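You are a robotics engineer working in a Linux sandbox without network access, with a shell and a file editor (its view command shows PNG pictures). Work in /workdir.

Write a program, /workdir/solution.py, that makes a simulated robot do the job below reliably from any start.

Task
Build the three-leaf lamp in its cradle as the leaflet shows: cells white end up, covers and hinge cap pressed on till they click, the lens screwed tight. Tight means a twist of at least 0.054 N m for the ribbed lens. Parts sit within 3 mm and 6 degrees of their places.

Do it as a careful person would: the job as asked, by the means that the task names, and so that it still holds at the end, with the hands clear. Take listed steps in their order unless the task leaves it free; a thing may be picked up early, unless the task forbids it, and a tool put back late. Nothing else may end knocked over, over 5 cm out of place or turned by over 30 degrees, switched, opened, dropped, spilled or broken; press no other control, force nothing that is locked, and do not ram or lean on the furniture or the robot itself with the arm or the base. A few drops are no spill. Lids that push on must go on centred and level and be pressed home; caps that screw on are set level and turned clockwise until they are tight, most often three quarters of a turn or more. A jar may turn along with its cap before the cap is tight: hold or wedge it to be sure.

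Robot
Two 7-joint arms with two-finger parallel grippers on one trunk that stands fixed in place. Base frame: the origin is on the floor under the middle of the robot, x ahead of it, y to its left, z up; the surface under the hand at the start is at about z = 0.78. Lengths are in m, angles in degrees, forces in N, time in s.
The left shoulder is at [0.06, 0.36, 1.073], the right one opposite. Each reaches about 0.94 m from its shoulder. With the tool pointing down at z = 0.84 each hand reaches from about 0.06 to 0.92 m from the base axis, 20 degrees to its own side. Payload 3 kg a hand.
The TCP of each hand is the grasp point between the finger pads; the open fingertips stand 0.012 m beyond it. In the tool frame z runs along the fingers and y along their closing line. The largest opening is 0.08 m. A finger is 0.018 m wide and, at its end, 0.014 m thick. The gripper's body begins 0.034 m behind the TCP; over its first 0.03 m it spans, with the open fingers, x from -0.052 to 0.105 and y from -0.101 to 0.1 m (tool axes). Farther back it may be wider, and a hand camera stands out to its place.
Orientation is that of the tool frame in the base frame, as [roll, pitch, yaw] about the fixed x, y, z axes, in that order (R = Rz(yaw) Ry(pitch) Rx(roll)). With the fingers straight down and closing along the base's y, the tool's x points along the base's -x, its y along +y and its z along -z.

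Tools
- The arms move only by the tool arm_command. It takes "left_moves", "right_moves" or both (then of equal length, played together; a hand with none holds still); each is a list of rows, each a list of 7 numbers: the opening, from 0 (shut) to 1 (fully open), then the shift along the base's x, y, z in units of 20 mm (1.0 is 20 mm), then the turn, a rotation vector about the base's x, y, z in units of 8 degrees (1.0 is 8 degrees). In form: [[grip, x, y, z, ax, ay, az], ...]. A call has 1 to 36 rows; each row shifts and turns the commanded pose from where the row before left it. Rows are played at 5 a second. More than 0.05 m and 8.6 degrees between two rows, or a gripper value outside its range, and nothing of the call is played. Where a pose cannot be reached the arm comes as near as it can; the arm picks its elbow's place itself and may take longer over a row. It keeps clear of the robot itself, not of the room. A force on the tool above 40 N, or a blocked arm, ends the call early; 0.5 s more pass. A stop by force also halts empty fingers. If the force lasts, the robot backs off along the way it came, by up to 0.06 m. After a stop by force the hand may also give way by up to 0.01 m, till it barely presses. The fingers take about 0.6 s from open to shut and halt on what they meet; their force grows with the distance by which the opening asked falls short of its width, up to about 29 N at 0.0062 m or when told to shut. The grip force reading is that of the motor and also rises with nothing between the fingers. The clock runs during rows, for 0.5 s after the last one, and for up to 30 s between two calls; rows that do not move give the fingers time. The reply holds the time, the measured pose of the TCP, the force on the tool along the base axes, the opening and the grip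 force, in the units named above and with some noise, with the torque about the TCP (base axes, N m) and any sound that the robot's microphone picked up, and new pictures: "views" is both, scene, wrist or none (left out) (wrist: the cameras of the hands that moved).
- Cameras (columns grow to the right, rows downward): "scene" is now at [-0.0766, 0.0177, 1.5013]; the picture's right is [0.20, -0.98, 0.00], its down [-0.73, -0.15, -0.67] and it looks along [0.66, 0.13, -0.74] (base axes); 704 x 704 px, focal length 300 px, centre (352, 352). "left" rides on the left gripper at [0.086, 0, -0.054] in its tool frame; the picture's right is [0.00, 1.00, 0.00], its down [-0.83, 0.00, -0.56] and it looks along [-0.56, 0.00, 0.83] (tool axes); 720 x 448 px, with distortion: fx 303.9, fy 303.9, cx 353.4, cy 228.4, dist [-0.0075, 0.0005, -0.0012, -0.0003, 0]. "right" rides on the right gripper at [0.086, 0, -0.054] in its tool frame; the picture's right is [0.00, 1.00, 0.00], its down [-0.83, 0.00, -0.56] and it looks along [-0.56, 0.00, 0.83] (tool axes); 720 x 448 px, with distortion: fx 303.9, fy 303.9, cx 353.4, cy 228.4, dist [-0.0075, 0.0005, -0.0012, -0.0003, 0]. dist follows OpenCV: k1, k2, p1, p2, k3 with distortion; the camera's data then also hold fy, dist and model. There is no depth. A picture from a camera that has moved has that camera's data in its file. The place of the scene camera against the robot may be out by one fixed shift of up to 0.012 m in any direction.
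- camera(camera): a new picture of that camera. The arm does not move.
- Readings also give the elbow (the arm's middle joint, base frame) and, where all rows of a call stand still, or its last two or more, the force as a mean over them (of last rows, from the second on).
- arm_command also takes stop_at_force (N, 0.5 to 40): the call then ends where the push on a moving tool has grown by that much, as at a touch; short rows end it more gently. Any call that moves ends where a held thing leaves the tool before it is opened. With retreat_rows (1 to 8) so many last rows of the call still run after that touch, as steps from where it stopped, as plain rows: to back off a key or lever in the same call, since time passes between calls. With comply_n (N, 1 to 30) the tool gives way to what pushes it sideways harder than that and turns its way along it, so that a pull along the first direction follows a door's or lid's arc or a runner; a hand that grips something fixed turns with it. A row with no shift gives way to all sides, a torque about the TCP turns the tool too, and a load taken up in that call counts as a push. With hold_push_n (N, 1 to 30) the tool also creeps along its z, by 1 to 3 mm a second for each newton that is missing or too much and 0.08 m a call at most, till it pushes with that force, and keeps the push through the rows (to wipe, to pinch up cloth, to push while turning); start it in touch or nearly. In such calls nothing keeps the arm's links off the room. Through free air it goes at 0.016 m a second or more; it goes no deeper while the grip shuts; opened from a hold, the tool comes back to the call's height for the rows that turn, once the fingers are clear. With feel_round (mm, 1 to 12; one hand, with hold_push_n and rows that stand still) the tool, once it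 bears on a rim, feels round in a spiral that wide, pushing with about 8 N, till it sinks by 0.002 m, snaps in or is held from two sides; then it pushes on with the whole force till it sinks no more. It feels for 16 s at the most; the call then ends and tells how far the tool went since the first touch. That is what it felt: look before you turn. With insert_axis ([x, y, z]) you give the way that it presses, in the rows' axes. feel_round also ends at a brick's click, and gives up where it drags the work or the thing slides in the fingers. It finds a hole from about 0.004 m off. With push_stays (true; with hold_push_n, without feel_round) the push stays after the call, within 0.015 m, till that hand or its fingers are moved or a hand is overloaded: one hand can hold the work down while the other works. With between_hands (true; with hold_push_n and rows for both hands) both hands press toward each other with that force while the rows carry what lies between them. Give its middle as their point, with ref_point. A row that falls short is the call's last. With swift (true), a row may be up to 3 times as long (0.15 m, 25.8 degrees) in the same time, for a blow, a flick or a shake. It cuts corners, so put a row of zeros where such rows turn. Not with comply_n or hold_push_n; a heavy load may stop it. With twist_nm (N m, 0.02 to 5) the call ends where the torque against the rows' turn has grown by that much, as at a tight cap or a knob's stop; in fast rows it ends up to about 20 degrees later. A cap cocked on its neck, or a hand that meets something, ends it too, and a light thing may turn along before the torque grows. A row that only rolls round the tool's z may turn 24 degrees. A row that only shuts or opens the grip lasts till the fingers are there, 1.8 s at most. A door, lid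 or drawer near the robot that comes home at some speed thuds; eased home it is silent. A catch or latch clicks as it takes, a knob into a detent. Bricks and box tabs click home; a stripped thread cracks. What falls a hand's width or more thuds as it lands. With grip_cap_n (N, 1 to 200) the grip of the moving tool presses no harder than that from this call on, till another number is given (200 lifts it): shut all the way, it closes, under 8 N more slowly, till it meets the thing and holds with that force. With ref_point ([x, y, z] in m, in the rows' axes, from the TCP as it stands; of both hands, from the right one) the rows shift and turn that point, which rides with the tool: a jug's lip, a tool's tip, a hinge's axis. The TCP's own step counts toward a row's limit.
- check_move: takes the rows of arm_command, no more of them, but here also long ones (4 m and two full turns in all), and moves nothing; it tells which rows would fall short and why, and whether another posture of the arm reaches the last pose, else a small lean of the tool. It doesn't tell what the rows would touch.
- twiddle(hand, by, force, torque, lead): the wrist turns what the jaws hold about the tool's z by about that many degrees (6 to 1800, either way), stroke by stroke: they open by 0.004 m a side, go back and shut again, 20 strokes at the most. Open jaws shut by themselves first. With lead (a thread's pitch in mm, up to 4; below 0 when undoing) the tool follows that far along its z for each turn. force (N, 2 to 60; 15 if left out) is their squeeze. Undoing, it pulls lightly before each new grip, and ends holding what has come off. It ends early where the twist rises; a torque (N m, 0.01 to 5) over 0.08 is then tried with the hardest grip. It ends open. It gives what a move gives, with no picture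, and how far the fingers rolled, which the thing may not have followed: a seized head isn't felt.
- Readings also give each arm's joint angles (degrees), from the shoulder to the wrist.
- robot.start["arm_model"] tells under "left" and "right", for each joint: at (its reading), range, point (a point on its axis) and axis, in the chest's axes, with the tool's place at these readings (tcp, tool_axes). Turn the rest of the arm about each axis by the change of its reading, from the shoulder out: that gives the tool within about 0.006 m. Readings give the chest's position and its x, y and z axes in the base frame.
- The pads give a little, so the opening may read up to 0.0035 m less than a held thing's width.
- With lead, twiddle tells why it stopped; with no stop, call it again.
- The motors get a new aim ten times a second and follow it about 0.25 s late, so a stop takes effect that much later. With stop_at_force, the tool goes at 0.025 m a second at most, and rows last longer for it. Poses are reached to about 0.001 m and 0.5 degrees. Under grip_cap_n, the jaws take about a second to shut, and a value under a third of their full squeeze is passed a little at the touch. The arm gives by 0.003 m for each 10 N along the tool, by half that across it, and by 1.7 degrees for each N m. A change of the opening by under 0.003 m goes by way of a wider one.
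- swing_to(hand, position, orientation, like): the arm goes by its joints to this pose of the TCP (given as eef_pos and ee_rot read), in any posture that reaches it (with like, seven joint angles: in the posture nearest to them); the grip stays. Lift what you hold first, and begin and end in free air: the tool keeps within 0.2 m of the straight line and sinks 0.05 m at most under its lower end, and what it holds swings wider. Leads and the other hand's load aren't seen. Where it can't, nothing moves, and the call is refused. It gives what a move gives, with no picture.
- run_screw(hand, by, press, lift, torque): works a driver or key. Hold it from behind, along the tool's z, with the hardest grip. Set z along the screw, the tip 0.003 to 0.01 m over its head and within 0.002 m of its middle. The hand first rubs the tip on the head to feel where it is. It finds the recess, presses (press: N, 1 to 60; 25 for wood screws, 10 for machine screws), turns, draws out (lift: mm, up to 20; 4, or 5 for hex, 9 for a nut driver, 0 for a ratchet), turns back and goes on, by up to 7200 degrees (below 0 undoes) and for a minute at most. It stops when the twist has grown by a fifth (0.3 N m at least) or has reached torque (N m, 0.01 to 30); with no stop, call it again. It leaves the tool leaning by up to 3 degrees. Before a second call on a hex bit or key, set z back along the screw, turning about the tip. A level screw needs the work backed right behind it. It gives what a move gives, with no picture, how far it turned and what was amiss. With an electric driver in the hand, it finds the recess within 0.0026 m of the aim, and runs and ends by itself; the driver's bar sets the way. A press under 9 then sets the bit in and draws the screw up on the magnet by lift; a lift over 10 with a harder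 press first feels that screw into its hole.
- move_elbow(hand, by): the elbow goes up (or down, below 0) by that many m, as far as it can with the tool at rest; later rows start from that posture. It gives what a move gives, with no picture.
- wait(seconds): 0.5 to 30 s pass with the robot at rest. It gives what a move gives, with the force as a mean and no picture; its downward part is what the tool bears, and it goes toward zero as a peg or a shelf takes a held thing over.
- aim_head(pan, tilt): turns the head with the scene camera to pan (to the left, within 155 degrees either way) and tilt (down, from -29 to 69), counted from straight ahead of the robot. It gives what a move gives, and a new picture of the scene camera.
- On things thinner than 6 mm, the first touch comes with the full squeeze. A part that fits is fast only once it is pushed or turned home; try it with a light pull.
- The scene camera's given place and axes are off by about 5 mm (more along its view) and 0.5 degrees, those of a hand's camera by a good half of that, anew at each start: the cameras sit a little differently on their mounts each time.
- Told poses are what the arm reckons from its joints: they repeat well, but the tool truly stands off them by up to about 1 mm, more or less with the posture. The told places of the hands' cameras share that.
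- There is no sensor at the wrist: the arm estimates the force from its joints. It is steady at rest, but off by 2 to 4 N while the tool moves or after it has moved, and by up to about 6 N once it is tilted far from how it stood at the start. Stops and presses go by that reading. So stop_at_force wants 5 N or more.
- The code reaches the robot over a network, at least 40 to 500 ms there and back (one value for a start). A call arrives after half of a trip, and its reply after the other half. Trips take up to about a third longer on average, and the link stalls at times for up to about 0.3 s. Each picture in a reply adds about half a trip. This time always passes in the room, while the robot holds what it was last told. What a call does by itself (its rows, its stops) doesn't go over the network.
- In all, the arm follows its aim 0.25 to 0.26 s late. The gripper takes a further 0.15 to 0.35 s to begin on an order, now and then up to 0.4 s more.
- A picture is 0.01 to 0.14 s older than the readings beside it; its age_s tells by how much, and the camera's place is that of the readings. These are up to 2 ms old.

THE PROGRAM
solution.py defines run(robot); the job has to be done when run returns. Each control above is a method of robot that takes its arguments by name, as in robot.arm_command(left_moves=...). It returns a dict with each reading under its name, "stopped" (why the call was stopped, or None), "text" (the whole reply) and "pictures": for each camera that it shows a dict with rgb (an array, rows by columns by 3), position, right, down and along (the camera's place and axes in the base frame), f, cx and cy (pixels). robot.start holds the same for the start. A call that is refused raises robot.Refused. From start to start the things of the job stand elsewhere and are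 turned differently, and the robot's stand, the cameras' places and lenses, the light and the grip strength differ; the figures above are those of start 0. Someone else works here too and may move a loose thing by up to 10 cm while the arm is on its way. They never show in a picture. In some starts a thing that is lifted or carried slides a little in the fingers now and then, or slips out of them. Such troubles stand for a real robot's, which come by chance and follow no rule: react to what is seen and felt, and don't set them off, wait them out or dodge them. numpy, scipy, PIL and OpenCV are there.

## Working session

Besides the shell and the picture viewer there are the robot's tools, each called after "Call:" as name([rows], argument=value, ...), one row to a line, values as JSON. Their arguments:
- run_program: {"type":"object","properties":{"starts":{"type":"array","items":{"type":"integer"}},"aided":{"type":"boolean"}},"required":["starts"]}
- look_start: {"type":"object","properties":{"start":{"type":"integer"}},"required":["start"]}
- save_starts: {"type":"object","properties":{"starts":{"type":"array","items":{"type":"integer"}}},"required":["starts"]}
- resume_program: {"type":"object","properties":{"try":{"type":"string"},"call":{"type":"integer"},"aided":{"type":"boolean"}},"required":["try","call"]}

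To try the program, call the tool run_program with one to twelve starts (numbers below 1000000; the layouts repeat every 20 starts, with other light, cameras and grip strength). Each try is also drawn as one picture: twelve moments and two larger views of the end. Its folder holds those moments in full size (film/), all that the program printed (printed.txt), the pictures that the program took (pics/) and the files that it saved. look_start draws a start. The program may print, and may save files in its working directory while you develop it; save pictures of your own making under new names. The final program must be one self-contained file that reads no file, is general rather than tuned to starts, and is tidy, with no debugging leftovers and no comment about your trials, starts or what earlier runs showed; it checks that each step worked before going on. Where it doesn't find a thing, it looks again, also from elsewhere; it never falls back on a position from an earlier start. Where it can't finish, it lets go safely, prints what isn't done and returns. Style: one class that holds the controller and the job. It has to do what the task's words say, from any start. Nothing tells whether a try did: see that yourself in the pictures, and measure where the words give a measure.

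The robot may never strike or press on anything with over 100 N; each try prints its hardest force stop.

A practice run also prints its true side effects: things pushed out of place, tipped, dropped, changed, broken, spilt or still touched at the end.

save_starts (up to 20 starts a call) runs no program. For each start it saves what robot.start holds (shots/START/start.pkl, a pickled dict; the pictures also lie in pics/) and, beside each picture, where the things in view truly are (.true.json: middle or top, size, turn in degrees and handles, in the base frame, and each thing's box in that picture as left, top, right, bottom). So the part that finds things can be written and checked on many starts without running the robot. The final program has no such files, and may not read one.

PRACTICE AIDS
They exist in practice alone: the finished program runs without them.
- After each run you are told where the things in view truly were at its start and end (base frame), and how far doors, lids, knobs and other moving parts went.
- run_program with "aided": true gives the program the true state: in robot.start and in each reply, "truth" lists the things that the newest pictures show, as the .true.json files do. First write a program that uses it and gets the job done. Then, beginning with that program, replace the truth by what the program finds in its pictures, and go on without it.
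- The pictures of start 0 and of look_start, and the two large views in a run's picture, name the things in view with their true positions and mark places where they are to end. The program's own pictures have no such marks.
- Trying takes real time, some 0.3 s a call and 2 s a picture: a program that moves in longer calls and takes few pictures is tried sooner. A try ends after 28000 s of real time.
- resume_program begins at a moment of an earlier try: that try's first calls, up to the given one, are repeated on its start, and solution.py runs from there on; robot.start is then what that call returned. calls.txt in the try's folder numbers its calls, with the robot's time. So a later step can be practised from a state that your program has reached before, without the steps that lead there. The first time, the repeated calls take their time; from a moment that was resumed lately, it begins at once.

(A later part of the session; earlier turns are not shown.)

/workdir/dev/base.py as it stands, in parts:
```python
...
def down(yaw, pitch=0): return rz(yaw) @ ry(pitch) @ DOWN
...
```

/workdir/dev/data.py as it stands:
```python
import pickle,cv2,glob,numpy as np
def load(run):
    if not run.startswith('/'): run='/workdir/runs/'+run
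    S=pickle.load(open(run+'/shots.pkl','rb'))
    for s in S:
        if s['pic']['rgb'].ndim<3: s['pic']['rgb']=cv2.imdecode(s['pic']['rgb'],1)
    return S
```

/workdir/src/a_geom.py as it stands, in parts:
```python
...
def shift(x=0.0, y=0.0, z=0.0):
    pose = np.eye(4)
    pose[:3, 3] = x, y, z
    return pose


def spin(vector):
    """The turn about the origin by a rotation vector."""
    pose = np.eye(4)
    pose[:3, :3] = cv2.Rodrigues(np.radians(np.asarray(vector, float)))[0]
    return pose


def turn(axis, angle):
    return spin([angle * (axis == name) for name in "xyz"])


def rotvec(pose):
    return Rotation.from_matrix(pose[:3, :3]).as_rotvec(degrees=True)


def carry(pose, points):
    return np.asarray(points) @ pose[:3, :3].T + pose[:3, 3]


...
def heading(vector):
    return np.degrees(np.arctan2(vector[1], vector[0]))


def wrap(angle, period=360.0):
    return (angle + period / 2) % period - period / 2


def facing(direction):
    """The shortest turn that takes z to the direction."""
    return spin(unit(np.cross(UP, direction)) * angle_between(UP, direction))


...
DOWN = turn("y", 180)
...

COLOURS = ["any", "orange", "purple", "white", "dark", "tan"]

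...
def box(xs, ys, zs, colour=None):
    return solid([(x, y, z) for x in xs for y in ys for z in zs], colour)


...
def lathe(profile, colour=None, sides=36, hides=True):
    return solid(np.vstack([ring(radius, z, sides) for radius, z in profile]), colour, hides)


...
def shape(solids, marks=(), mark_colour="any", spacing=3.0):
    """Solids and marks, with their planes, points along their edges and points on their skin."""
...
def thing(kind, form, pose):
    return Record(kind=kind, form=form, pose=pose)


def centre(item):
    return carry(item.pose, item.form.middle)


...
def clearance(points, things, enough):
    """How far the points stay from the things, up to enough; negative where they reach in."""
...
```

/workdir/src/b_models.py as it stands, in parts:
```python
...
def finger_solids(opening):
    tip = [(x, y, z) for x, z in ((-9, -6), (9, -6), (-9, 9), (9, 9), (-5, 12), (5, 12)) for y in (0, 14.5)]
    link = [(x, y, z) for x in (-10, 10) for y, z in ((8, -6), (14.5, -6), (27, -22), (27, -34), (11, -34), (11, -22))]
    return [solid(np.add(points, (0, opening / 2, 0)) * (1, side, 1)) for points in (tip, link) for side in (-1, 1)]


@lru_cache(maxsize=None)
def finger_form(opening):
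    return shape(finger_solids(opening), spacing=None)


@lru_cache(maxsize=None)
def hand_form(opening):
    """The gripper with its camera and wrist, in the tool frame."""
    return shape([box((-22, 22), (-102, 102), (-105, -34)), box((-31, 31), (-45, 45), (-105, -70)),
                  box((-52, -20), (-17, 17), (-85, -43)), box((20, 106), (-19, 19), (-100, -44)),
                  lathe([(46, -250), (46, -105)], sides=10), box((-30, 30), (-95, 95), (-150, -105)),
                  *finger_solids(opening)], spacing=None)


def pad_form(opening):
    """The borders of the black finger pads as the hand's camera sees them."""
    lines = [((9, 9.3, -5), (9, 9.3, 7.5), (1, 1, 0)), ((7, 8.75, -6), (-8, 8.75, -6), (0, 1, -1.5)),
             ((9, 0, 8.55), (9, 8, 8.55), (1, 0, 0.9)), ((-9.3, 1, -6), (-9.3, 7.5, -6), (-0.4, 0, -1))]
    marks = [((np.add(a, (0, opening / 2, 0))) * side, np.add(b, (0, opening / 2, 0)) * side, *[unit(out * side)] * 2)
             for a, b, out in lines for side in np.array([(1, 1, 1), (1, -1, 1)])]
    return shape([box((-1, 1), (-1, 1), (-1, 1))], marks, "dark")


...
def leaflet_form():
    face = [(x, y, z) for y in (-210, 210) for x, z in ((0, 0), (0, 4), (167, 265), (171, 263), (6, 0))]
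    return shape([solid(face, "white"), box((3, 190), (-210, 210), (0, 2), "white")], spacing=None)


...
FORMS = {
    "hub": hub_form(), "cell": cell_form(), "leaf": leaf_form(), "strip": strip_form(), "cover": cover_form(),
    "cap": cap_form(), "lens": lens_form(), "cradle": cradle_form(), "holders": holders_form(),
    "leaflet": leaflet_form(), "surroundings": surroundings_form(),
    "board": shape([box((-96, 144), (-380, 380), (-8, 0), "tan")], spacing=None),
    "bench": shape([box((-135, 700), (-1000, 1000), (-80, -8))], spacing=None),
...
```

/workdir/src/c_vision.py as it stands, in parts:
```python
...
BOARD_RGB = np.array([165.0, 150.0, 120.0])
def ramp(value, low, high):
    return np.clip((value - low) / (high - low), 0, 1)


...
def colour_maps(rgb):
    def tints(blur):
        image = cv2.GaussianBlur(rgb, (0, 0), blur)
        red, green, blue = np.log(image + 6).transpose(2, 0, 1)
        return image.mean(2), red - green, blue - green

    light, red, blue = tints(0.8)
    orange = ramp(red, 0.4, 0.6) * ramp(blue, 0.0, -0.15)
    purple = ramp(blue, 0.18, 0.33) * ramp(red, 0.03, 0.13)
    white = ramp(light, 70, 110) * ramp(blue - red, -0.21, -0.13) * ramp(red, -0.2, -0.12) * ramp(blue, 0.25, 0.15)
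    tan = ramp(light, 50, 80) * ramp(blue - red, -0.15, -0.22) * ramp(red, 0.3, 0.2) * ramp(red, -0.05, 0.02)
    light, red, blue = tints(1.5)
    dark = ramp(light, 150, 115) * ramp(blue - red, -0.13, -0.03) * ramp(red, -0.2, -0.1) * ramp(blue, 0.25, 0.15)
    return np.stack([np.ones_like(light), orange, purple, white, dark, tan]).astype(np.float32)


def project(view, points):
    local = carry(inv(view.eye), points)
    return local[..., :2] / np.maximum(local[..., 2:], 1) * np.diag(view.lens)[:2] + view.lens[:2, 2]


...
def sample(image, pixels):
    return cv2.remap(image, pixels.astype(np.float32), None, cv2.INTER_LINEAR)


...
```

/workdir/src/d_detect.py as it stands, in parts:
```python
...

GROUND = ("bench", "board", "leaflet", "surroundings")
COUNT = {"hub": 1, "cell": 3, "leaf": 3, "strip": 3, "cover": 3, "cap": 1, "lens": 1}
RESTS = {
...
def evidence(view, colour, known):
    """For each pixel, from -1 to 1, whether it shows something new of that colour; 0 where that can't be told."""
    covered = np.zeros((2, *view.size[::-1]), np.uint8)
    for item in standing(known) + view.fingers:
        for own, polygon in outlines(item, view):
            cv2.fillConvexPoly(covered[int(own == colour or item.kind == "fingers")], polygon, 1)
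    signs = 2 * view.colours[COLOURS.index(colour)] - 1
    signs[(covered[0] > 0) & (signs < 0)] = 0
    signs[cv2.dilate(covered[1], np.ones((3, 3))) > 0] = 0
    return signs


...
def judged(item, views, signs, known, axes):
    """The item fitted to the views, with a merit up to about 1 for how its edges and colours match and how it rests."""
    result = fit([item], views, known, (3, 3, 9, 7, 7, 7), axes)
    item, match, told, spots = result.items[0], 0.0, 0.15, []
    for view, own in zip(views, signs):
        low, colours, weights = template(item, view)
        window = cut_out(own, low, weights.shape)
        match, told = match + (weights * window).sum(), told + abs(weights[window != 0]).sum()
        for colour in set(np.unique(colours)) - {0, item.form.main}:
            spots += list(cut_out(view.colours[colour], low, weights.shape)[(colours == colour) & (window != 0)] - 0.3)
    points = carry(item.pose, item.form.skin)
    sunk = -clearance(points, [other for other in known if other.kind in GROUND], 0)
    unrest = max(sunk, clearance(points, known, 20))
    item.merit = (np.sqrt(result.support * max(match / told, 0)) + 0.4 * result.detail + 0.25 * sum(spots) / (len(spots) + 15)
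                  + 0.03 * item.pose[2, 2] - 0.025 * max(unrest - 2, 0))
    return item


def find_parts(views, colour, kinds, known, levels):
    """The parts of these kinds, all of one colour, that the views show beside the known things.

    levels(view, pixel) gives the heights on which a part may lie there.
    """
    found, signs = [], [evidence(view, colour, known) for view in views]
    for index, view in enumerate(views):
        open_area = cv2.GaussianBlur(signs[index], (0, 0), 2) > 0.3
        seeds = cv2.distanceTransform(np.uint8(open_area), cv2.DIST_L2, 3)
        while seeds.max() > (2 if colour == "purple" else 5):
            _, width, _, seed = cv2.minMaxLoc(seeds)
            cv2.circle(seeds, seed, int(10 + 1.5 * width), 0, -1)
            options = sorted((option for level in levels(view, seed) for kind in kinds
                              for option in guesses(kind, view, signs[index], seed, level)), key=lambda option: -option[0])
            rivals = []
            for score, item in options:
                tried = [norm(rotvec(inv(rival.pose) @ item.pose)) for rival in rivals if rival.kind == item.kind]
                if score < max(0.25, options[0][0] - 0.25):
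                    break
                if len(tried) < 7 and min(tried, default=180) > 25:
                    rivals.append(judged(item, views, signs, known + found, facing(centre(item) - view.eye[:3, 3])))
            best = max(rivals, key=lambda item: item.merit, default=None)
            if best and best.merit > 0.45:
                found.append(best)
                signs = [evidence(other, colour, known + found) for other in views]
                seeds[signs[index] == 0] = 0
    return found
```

```bash
cd /workdir; python - <<'E'
s=open('src/d_detect.py').read()
s=s.replace('''GROUND = ("bench", "board", "leaflet", "surroundings")\n''','''NESTS_IN = {"hub": ("holders", "cradle"), "cell": ("holders", "hub"), "cap": ("hub", "cell"), "lens": ("cap",)}\n''')
s=s.replace("if other.kind in GROUND], 0)","if other.kind not in NESTS_IN.get(item.kind, ())], 0)")
s=s.replace('''def find_parts(''','''def best_variant(item, views, signs, known, axes):
    """The item, or the same turned over, end for end, nearer or farther, whichever suits the views best."""
    about = item.pose @ shift(*item.form.middle)
    poses = [about @ turn(axis, 180) @ inv(about) @ item.pose for axis in "xyz"]
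    poses += [shift(*(step * axes[:3, 2])) @ item.pose for step in (0, -12, 12)]
    return max([item] + [judged(thing(item.kind, item.form, pose), views, signs, known, axes) for pose in poses],
               key=lambda other: other.merit)


def find_parts(''')
s=s.replace('''            best = max(rivals, key=lambda item: item.merit, default=None)
            if best and best.merit > 0.45:
                found.append(best)
''','''            best = max(rivals, key=lambda item: item.merit, default=None)
            if best and best.merit > 0.3:
                best = best_variant(best, views, signs, known + found, facing(centre(best) - view.eye[:3, 3]))
            if best and best.merit > 0.5:
                found.append(best)
''')
open('src/d_detect.py','w').write(s)
E
cd dev; python t16.py 23 28 20 24 37 39
```

```text
23 leaflet [179.83   0.5   -7.41  -0.01  -0.03   0.06] 0.74
   16 17.7s  hu82/1 ca89/1 ce75/1 ce84/2 ce71/2 le99/1 le89/1 le97/2 !!leaf(co m0.54 d78 t15/18 y-166 @240,-346,-3) le79/1 st116/1 st111/1 st109/1 co89/1 co96/1 co96/1
28 leaflet [180.96   0.79  -7.72  -0.    -0.03   0.03] 0.73
   17 17.9s  hu87/1 ca92/1 ce104/2 ce88/2 ce78/2 le99/1 le87/3 !!leaf(le m0.77 d4 t23/0 y-1 @150,422,2) !!leaf(le m0.51 d101 t18/0 y-121 @236,-353,0) st116/1 st115/0 !!strip(le m0.54 d350 t179/0 y-76 @308,735,-6) st114/0 le75/1 co95/1 co95/1 co95/2
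20 leaflet [174.7    3.93  -7.46   0.    -0.04   0.64] 0.75
   18 23.2s  hu86/3 ca91/2 ce80/2 ce71/2 ce65/2 le108/1 le88/1 le75/2 !!leaf(co m0.55 d88 t92/0 y-146 @222,-349,19) !!lens(le m0.78 d8 t180/0 y0 @91,-91,5) st116/1 st112/1 !!strip(hu m0.55 d399 t4/0 y-78 @314,731,-5) co92/3 st107/1 co94/3 co94/2 !!strip(hu m0.53 d55 t21/0 y11 @226,388,0)
24 leaflet [171.87 -24.26  -7.65  -0.01  -0.02  -0.34] 0.74
   16 29.5s  hu82/2 ca90/2 ce84/2 ce80/2 ce59/1 le101/1 !!leaf(le m0.90 d2 t9/0 y-0 @62,438,-2) le79/2 !!leaf(co m0.57 d94 t88/13 y101 @224,-345,16) st118/1 co94/3 st114/1 st111/1 le93/1 co97/1 co95/1
37 leaflet [179.61  -0.12  -7.52  -0.    -0.03   0.  ] 0.76
   17 25.6s  hu86/1 ca89/2 ce85/1 ce76/2 ce59/1 le101/1 le96/2 le88/4 !!leaf(co m0.52 d146 t16/7 y-165 @233,-341,2) co94/2 !!lens(le m0.75 d8 t180/0 y0 @90,-92,5) st118/1 st116/1 !!strip(le m0.61 d368 t180/0 y-21 @311,731,-9) st111/1 co97/1 co94/2
39 leaflet [180.86   0.29  -7.53  -0.    -0.04   0.01] 0.72
   15 30.9s  ca80/1 !!hub(hu m0.70 d10 t90/90 y-30 @220,269,22) ce87/2 ce77/2 ce65/2 le96/1 !!leaf(le m0.62 d0 t17/0 y-0 @24,321,6) le86/0 st110/1 co86/4 st110/1 le69/1 st108/1 co83/1 co95/2
```

```bash
cd /workdir; grep -h -o "\[['\"].*" runs/0{05,07,08,09,10,11}*/printed.txt | sort | uniq -c | sort -rn | cut -c1-330 | head -20; python - <<'E'
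import sys; sys.path.insert(0,'/workdir/dev')
from data import load
seen=set()
for r in ['005_start12','007_start12','009_start12','010_start12','011_start12']:
    for s in load(r):
        st=s['state']
        if st['stopped'] and st['stopped'] not in seen: seen.add(st['stopped']); print(st['stopped']); print(st['text'][-500:]); print([k for k in st if not k.startswith(('left','right'))])
E
```

```text
      4 ["stopped in row 2 (left hand): the force on the tool changed by as much as was asked; the commanded pose now lies on the row's line, as far along as the tool got"]
      3 ['stopped in row 1 (right hand): F']
      2 ['stopped in row 2 (left hand): F']
      1 ['stopped in row 3 (right hand): F']
      1 ['heard: snap']
      1 ['heard: snap', 'stopped in row 1 (right hand): F']
      1 ['fingers rolled: 240.0', 'strokes: 3']
      1 ['fingers rolled: 240.0', 'strokes: 2']
      1 ['fingers rolled: 197.0', 'strokes: 4', 'stopped: the twist at the wrist rose to the torque asked for']
      1 ["stopped in row 1 (left hand): the force on the tool changed by as much as was asked; the commanded pose now lies on the row's line, as far along as the tool got"]
stopped in row 1 (right hand): the force on the tool changed by as much as was asked; the commanded pose now lies on the row's line, as far along as the tool got
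right_finger_force: 29.4
right_joint angles: [12.5, 20.8, 17.6, 121.9, -9.9, 38.6, -24.2]
right_elbow: [0.2361, -0.296, 1.3411]
right joints allow a turn about the tool's z of: [190.0, -210.0]
chest position: [0.0001, -0.0001, 1.0728]
chest axes: [[1.0, 0.0, 0.0], [0.0, 1.0, 0.0], [0.0, 0.0, 1.0]]
head pan, tilt: [0.3, 42.9]
heard: snap
stopped in row 1 (right hand): the force on the tool changed by as much as was asked; the commanded pose now lies on the row's line, as far along as the tool got
['stopped', 'text', 'time_s', 'chest position', 'chest axes', 'head pan, tilt', 'heard', 'stopped in row 1 (right hand)', 'truth']
stopped in row 2 (left hand): the force on the tool changed by as much as was asked; the commanded pose now lies on the row's line, as far along as the tool got
ght_width: 0.0
right_finger_force: 23.4
right_joint angles: [-12.9, -24.7, 0.0, 147.6, -0.2, 56.8, -13.0]
right_elbow: [0.004, -0.347, 1.395]
left joints allow a turn about the tool's z of: [280.0, -110.0]
chest position: [0.0001, -0.0001, 1.0728]
chest axes: [[1.0, 0.0, 0.0], [0.0, 1.0, 0.0], [0.0, 0.0, 1.0]]
head pan, tilt: [0.3, 42.9]
stopped in row 2 (left hand): the force on the tool changed by as much as was asked; the commanded pose now lies on the row's line, as far along as the tool got
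['stopped', 'text', 'time_s', 'chest position', 'chest axes', 'head pan, tilt', 'stopped in row 2 (left hand)', 'truth']
the twist at the wrist rose to the torque asked for
[178.8, 0.1, -149.8]
right_ft_force: [0.1, 0.1, -0.7]
right_mean force: [0.12, 0.05, -0.67]
right_ft_torque: [0.03, 0.07, 0.11]
right_width: 0.0751
right_finger_force: 0.1
right_joint angles: [23.9, 28.7, 10.6, 103.9, -5.3, 47.7, 6.5]
right_elbow: [0.258, -0.2559, 1.3111]
chest position: [0.0001, -0.0001, 1.0728]
chest axes: [[1.0, 0.0, 0.0], [0.0, 1.0, 0.0], [0.0, 0.0, 1.0]]
head pan, tilt: [0.3, 42.9]
fingers rolled: 197.0
strokes: 4
stopped: the twist at the wrist rose to the torque asked for
['stopped', 'text', 'time_s', 'chest position', 'chest axes', 'head pan, tilt', 'fingers rolled', 'strokes', 'truth']
```

```bash
cd /workdir; python - <<'E'
s=open('src/b_models.py').read()
s=s.replace('''shape([box((-96, 144), (-380, 380), (-8, 0), "tan")], spacing=None)''','''shape([box((-96, 144), (-380, 380), (-8, 0), "tan"), box((-96, 144), (-380, 380), (-60, 0))], spacing=None)''')
a=s.index('@lru_cache(maxsize=None)\ndef finger_form'); b=s.index('def pad_form')
s=s[:a]+'''@lru_cache(maxsize=None)
def finger_form(opening):
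    return shape(finger_solids(opening), spacing=3.5)


def body_form():
    """The gripper's body with its camera and the wrist, in the tool frame."""
    return shape([box((-22, 22), (-102, 102), (-105, -34)), box((-31, 31), (-45, 45), (-105, -70)),
                  box((-52, -20), (-17, 17), (-85, -43)), box((20, 106), (-19, 19), (-100, -44)),
                  lathe([(46, -250), (46, -105)], sides=10), box((-30, 30), (-95, 95), (-150, -105))], spacing=8)


'''+s[b:]
s=s.replace('''    "leaflet": leaflet_form(),''','''    "body": body_form(), "pads": pad_form(80), "leaflet": leaflet_form(),''')
open('src/b_models.py','w').write(s)
s=open('src/a_geom.py').read()
s=s.replace('"dark", "tan"]','"dark", "tan", "bright"]')
open('src/a_geom.py','w').write(s)
s=open('src/c_vision.py').read()
s=s.replace("white, dark, tan]).astype","white, dark, tan, ramp(light, 65, 95)]).astype")
open('src/c_vision.py','w').write(s)
s=open('src/d_detect.py').read()
s=s.replace('own == colour or item.kind == "fingers"','own == colour or item.kind in ("fingers", "body")')
s+='''

def find_board(views):
    """The rough pose of the bright board on the dark bench, but for a half turn."""
    xs, ys, size = np.arange(100.0, 1100, 5), np.arange(-900.0, 900, 5), np.ptp(FORMS["board"].corners, axis=0)[:2]
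    grid = np.stack(np.meshgrid(xs, ys, BOARD_Z), -1)[:, :, 0]
    signs = np.zeros(grid.shape[:2], np.float32)
    for view in views:
        signs += sample(evidence(view, "bright", []), project(view, grid))
    options = []
    for yaw in range(-90, 90, 2):
        inner, outer = (cv2.fillConvexPoly(np.zeros((181, 181), np.float32),
                                           np.int32(cv2.boxPoints(((90, 90), tuple((size + margin) / 5), yaw)).round()), 1)
                        for margin in (0, 50))
        weights = inner / inner.sum() - (outer - inner) / (outer - inner).sum()
        _, score, _, (column, row) = cv2.minMaxLoc(cv2.filter2D(np.clip(signs, -1, 1), -1, weights, borderType=cv2.BORDER_CONSTANT))
        options.append((score, shift(*grid[row, column]) @ turn("z", yaw)))
    return max(options, key=lambda option: option[0])[1]


def board_gain(views, board):
    """The factors for red, green and blue that give the board its usual colour."""
    points = carry(board, [(x, y, 0) for x in range(-80, 130, 15) for y in range(-360, 361, 15)])[None]
    colours = []
    for view in views:
        pixels = project(view, points)
        colours.append(sample(view.rgb, pixels)[sample(evidence(view, "bright", []), pixels) > 0.5])
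    return BOARD_RGB / np.median(np.vstack(colours), axis=0)
'''
s=s.replace('COUNT = ','BOARD_Z = 788.0\nCOUNT = ')
open('src/d_detect.py','w').write(s)
E
cat > src/e_plan.py <<'E'


# ---------------------------------------------------------------- planning

SIDE = {"left": 1, "right": -1}
OTHER = {"left": "right", "right": "left"}
ROUND = range(0, 360, 15)

# For each part: the turns about its axis that leave it the same, how far it goes into its seat, the heights
# from which it may be let go, how far above its seat it may stop, and the force with which it is set down.
FITTING = {
    "hub": Record(turns=(0, 120, 240), entry=26, drops=(0, 6, 12, 17), slack=18, force=8),
    "cell": Record(turns=ROUND, entry=36, drops=(10, 16, 22), slack=26, force=7),
    "leaf": Record(turns=(0,), entry=7, drops=(0,), slack=2, force=6),
    "strip": Record(turns=(0, 180), entry=10, drops=(0,), slack=3, force=6),
    "cover": Record(turns=(0, 180), entry=4, drops=(0,), slack=0.8, force=16),
    "cap": Record(turns=ROUND, entry=14, drops=(0,), slack=0.8, force=24),
    "lens": Record(turns=ROUND, entry=4, drops=(0,), slack=1.5, force=6)}
SNAPS = ("cover", "cap")


def grips(width, yaws, pitches, points, axes=np.eye(4)):
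    """Tool poses in a part's frame that shut on that width. points are x, z, how far the TCP stays back, and a cost."""
    return [Record(pose=axes @ turn("z", yaw) @ shift(x, 0, z) @ turn("y", pitch) @ turn("z", flip) @ DOWN @ shift(z=-back),
                   width=width, cost=cost + min(abs(pitch), 90) / 40)
            for yaw in yaws for flip in (0, 180) for pitch in pitches for x, z, back, cost in points]


def spaced(low, high, step):
    return range(low, high + 1, step)


def plate_grips(z):
    """Across a leaf or a cover, from above or from below."""
    places = [(x, z, 8, abs(x) / 25) for x in spaced(-28, 28, 7)]
    return grips(40, [0], [*spaced(-30, 30, 10), -90, 90, *spaced(150, 210, 10)], places)


GRIPS = {
    "hub": grips(56, (0, 120, 240), spaced(-40, 40, 10), [(4.5, 56, 0, 0), (4.5, 58, 5, 0.4), (4.5, 68, 0, 0.8)])
    + grips(25.8, spaced(0, 330, 30), spaced(60, 135, 15), [(0, 16, 2, 1)]),
    "cell": grips(14, ROUND, spaced(0, 180, 10), [(0, 41, 3, 0), (0, 41, 6, 0.5), (0, 32, 5, 1), (0, 20, 5, 1), (0, 9, 5, 1)]),
    "leaf": plate_grips(6.5) + grips(13, [0], (0, 180), [(x, z, 4, 2) for x in (-20, 20) for z in (-14, 14)], shift(z=6.5) @ turn("x", 90)),
    "cover": plate_grips(9) + grips(13, [0], (0, 180), [(x, z, 4, 2) for x in (-20, 20) for z in (-12, 12)], shift(z=6.5) @ turn("x", 90)),
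    "strip": grips(8, [90], [0], [(0, 3.8, 10, 0)]) + grips(30, [0], (170, 180, 190), [(x, 0.8, 9, 3) for x in (-24, -12, 12, 24)]),
    "cap": grips(53.8, ROUND, (0, 10), [(0, 10, 7, 0)]),
    "lens": grips(51, ROUND, (0, 10, 20, 70, 90, 110, 170, 180), [(0, 9, 7.5, 0)])}


def lean_and_yaw(pose):
    """A tool pose as a lean from pointing down (a rotation vector) and a turn about itself."""
    lean = facing(-pose[:3, 2])
    return rotvec(lean), heading((inv(lean) @ pose @ DOWN)[:3, 0])


def easy_yaw(hand, pose):
    """The yaw at which the last joint is in the middle of its range."""
    return heading(pose[:2, 3] - (60, 360 * SIDE[hand])) - 45 * SIDE[hand]


def strain(hand, pose):
    """A cost for a tool pose: infinite where the arm won't reach it."""
    lean, yaw = lean_and_yaw(pose)
    wrist = carry(pose, (0, 0, -207)) - (60, 360 * SIDE[hand], 1073)
    along = wrist @ pose[:3, 2]
    stretch = np.hypot(along, np.sqrt(wrist @ wrist - along ** 2) - 88)
    twist = abs(wrap(yaw - easy_yaw(hand, pose)))
    if stretch > 714 or twist > 152 or norm(lean) > 100:
        return np.inf
    return norm(lean) / 40 + (twist / 150) ** 2 * 0.6 + max(stretch - 670, 0) / 40


def between(hand, start, yaw, goal, count=None):
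    """Poses from start (whose yaw, not wrapped, is given) to goal, a row apart, and the last one's yaw."""
    (lean, _), (goal_lean, goal_yaw) = lean_and_yaw(start), lean_and_yaw(goal)
    goal_yaw = easy_yaw(hand, goal) + wrap(goal_yaw - easy_yaw(hand, goal))
    way = goal[:3, 3] - start[:3, 3]
    count = count or int(max(norm(way) / 40, (norm(goal_lean - lean) + abs(goal_yaw - yaw)) / 8.2)) + 1
    return [shift(*(start[:3, 3] + share * way)) @ spin(lean + share * (goal_lean - lean))
            @ turn("z", yaw + share * (goal_yaw - yaw)) @ DOWN for share in np.arange(1, count + 1) / count], goal_yaw


def hand_things(pose, opening):
    return [thing("fingers", finger_form(round(opening)), pose), thing("body", FORMS["body"], pose)]


def hand_room(pose, opening, things, enough=6.0):
    """How far the hand stays from the things; its body is given a wider berth than its fingers."""
    room = clearance(carry(pose, finger_form(round(opening)).skin), things, enough)
    return room if room < 0 else min(room, clearance(carry(pose, FORMS["body"].skin), things, enough + 3) - 3)


@lru_cache(maxsize=None)
def clears_part(kind, index):
    """Whether the open hand can come to that grip without touching the part itself."""
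    grip = GRIPS[kind][index]
    return hand_room(grip.pose, grip.width + 6, [thing(kind, FORMS[kind], np.eye(4))]) > -0.3


def approach(pose, width, things):
    """The opening with which the hand best comes to shut on that width, and the cost of the room it has."""
    options = [(np.inf, 0)]
    for gap, cost in ((7, 0), (3.5, 0.6)):
        opening = min(width + 2 * gap, 80)
        room = hand_room(pose, opening, things)
        if room > 1:
            room = min(room, hand_room(pose, width, things), *(hand_room(pose @ shift(z=-back), opening, things) for back in (18, 40)))
        if room > 1:
            options.append((cost + 1.5 / room - 0.25, opening))
    return min(options)


def pick_options(part, hands, things):
    """The grips on the part where it lies, cheapest first, before any look at the room around it."""
    options = [Record(hand=hand, grip=grip, index=index, cost=grip.cost + strain(hand, part.pose @ grip.pose) + extra)
               for hand, extra in hands.items() for index, grip in enumerate(GRIPS[part.kind])
               if (part.pose @ grip.pose)[2, 2] < -0.4]
    return sorted((option for option in options if option.cost < np.inf), key=lambda option: option.cost)


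def best_seating(kind, hand, grip, seat, things, memory):
    """The best way to bring a part, so held, to its seat and let go of it there."""
    fitting, options = FITTING[kind], []
    for angle in fitting.turns:
        for drop in fitting.drops:
            pose = shift(z=drop) @ seat @ turn("z", angle) @ grip.pose
            if pose[2, 2] < -0.45:
                options.append(Record(cost=strain(hand, pose) + drop / 20, turn=turn("z", angle), drop=drop, pose=pose))
    best = Record(cost=np.inf)
    for option in sorted(options, key=lambda option: option.cost):
        if option.cost >= best.cost:
            break
        key = (grip.width, *option.pose.round(2).ravel())
        if key not in memory:
            memory[key] = hand_room(option.pose, grip.width + 7, things)
            if memory[key] > 1:
                memory[key] = min(memory[key], hand_room(option.pose @ shift(z=-25), grip.width + 7, things))
        if memory[key] > 1:
            option.cost += 1.5 / memory[key] - 0.25
            best = min(best, option, key=lambda other: other.cost)
    return best


def direct_plans(part, hands, seat, things):
    """Ways for one hand to pick the part up and seat it, the best first."""
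    plans, memory = [], {}
    for option in pick_options(part, hands, things):
        while plans and plans[0].cost <= option.cost:
            yield plans.pop(0)
        if clears_part(part.kind, option.index):
            option.seating = best_seating(part.kind, option.hand, option.grip, seat, things, memory)
            if option.seating.cost < np.inf:
                cost, option.opening = approach(part.pose @ option.grip.pose, option.grip.width, things)
                option.cost += cost + option.seating.cost
                plans = sorted(plans + [option] * (cost < np.inf), key=lambda plan: plan.cost)
    yield from plans
E
grep -h -i "short" runs/*/printed.txt | cut -c1-400 | head -5; grep -h "check_move" runs/*/calls.txt | head -2 | cut -c1-300
```

```text
{'stopped': None, 'text': 'left hand would fall short: row 1 (row 1: the arm is stretched; short by 0.388 m and 0.0 degrees; no clear posture reaches the last pose from here)', 'left hand would fall short': 'row 1 (row 1: the arm is stretched; short by 0.388 m and 0.0 degrees; no clear posture reaches the last pose from here)', 'pictures': {}}
SHORT r 276.4 [0.6868, 0.0005, 0.8874] [-180.0, 0.3, 179.8] F [-2.3, -0.4, 15.4] T [0.16, -0.01, 0.1] w 0.0392 29.6 []
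SHORT r 280.4 [0.6859, -0.0008, 0.9209] [-179.7, 0.2, 179.8] F [-0.1, 0.8, 0.8] T [0.14, 0.05, 0.14] w 0.0492 0.0 []
37 34.4 s check_move
```

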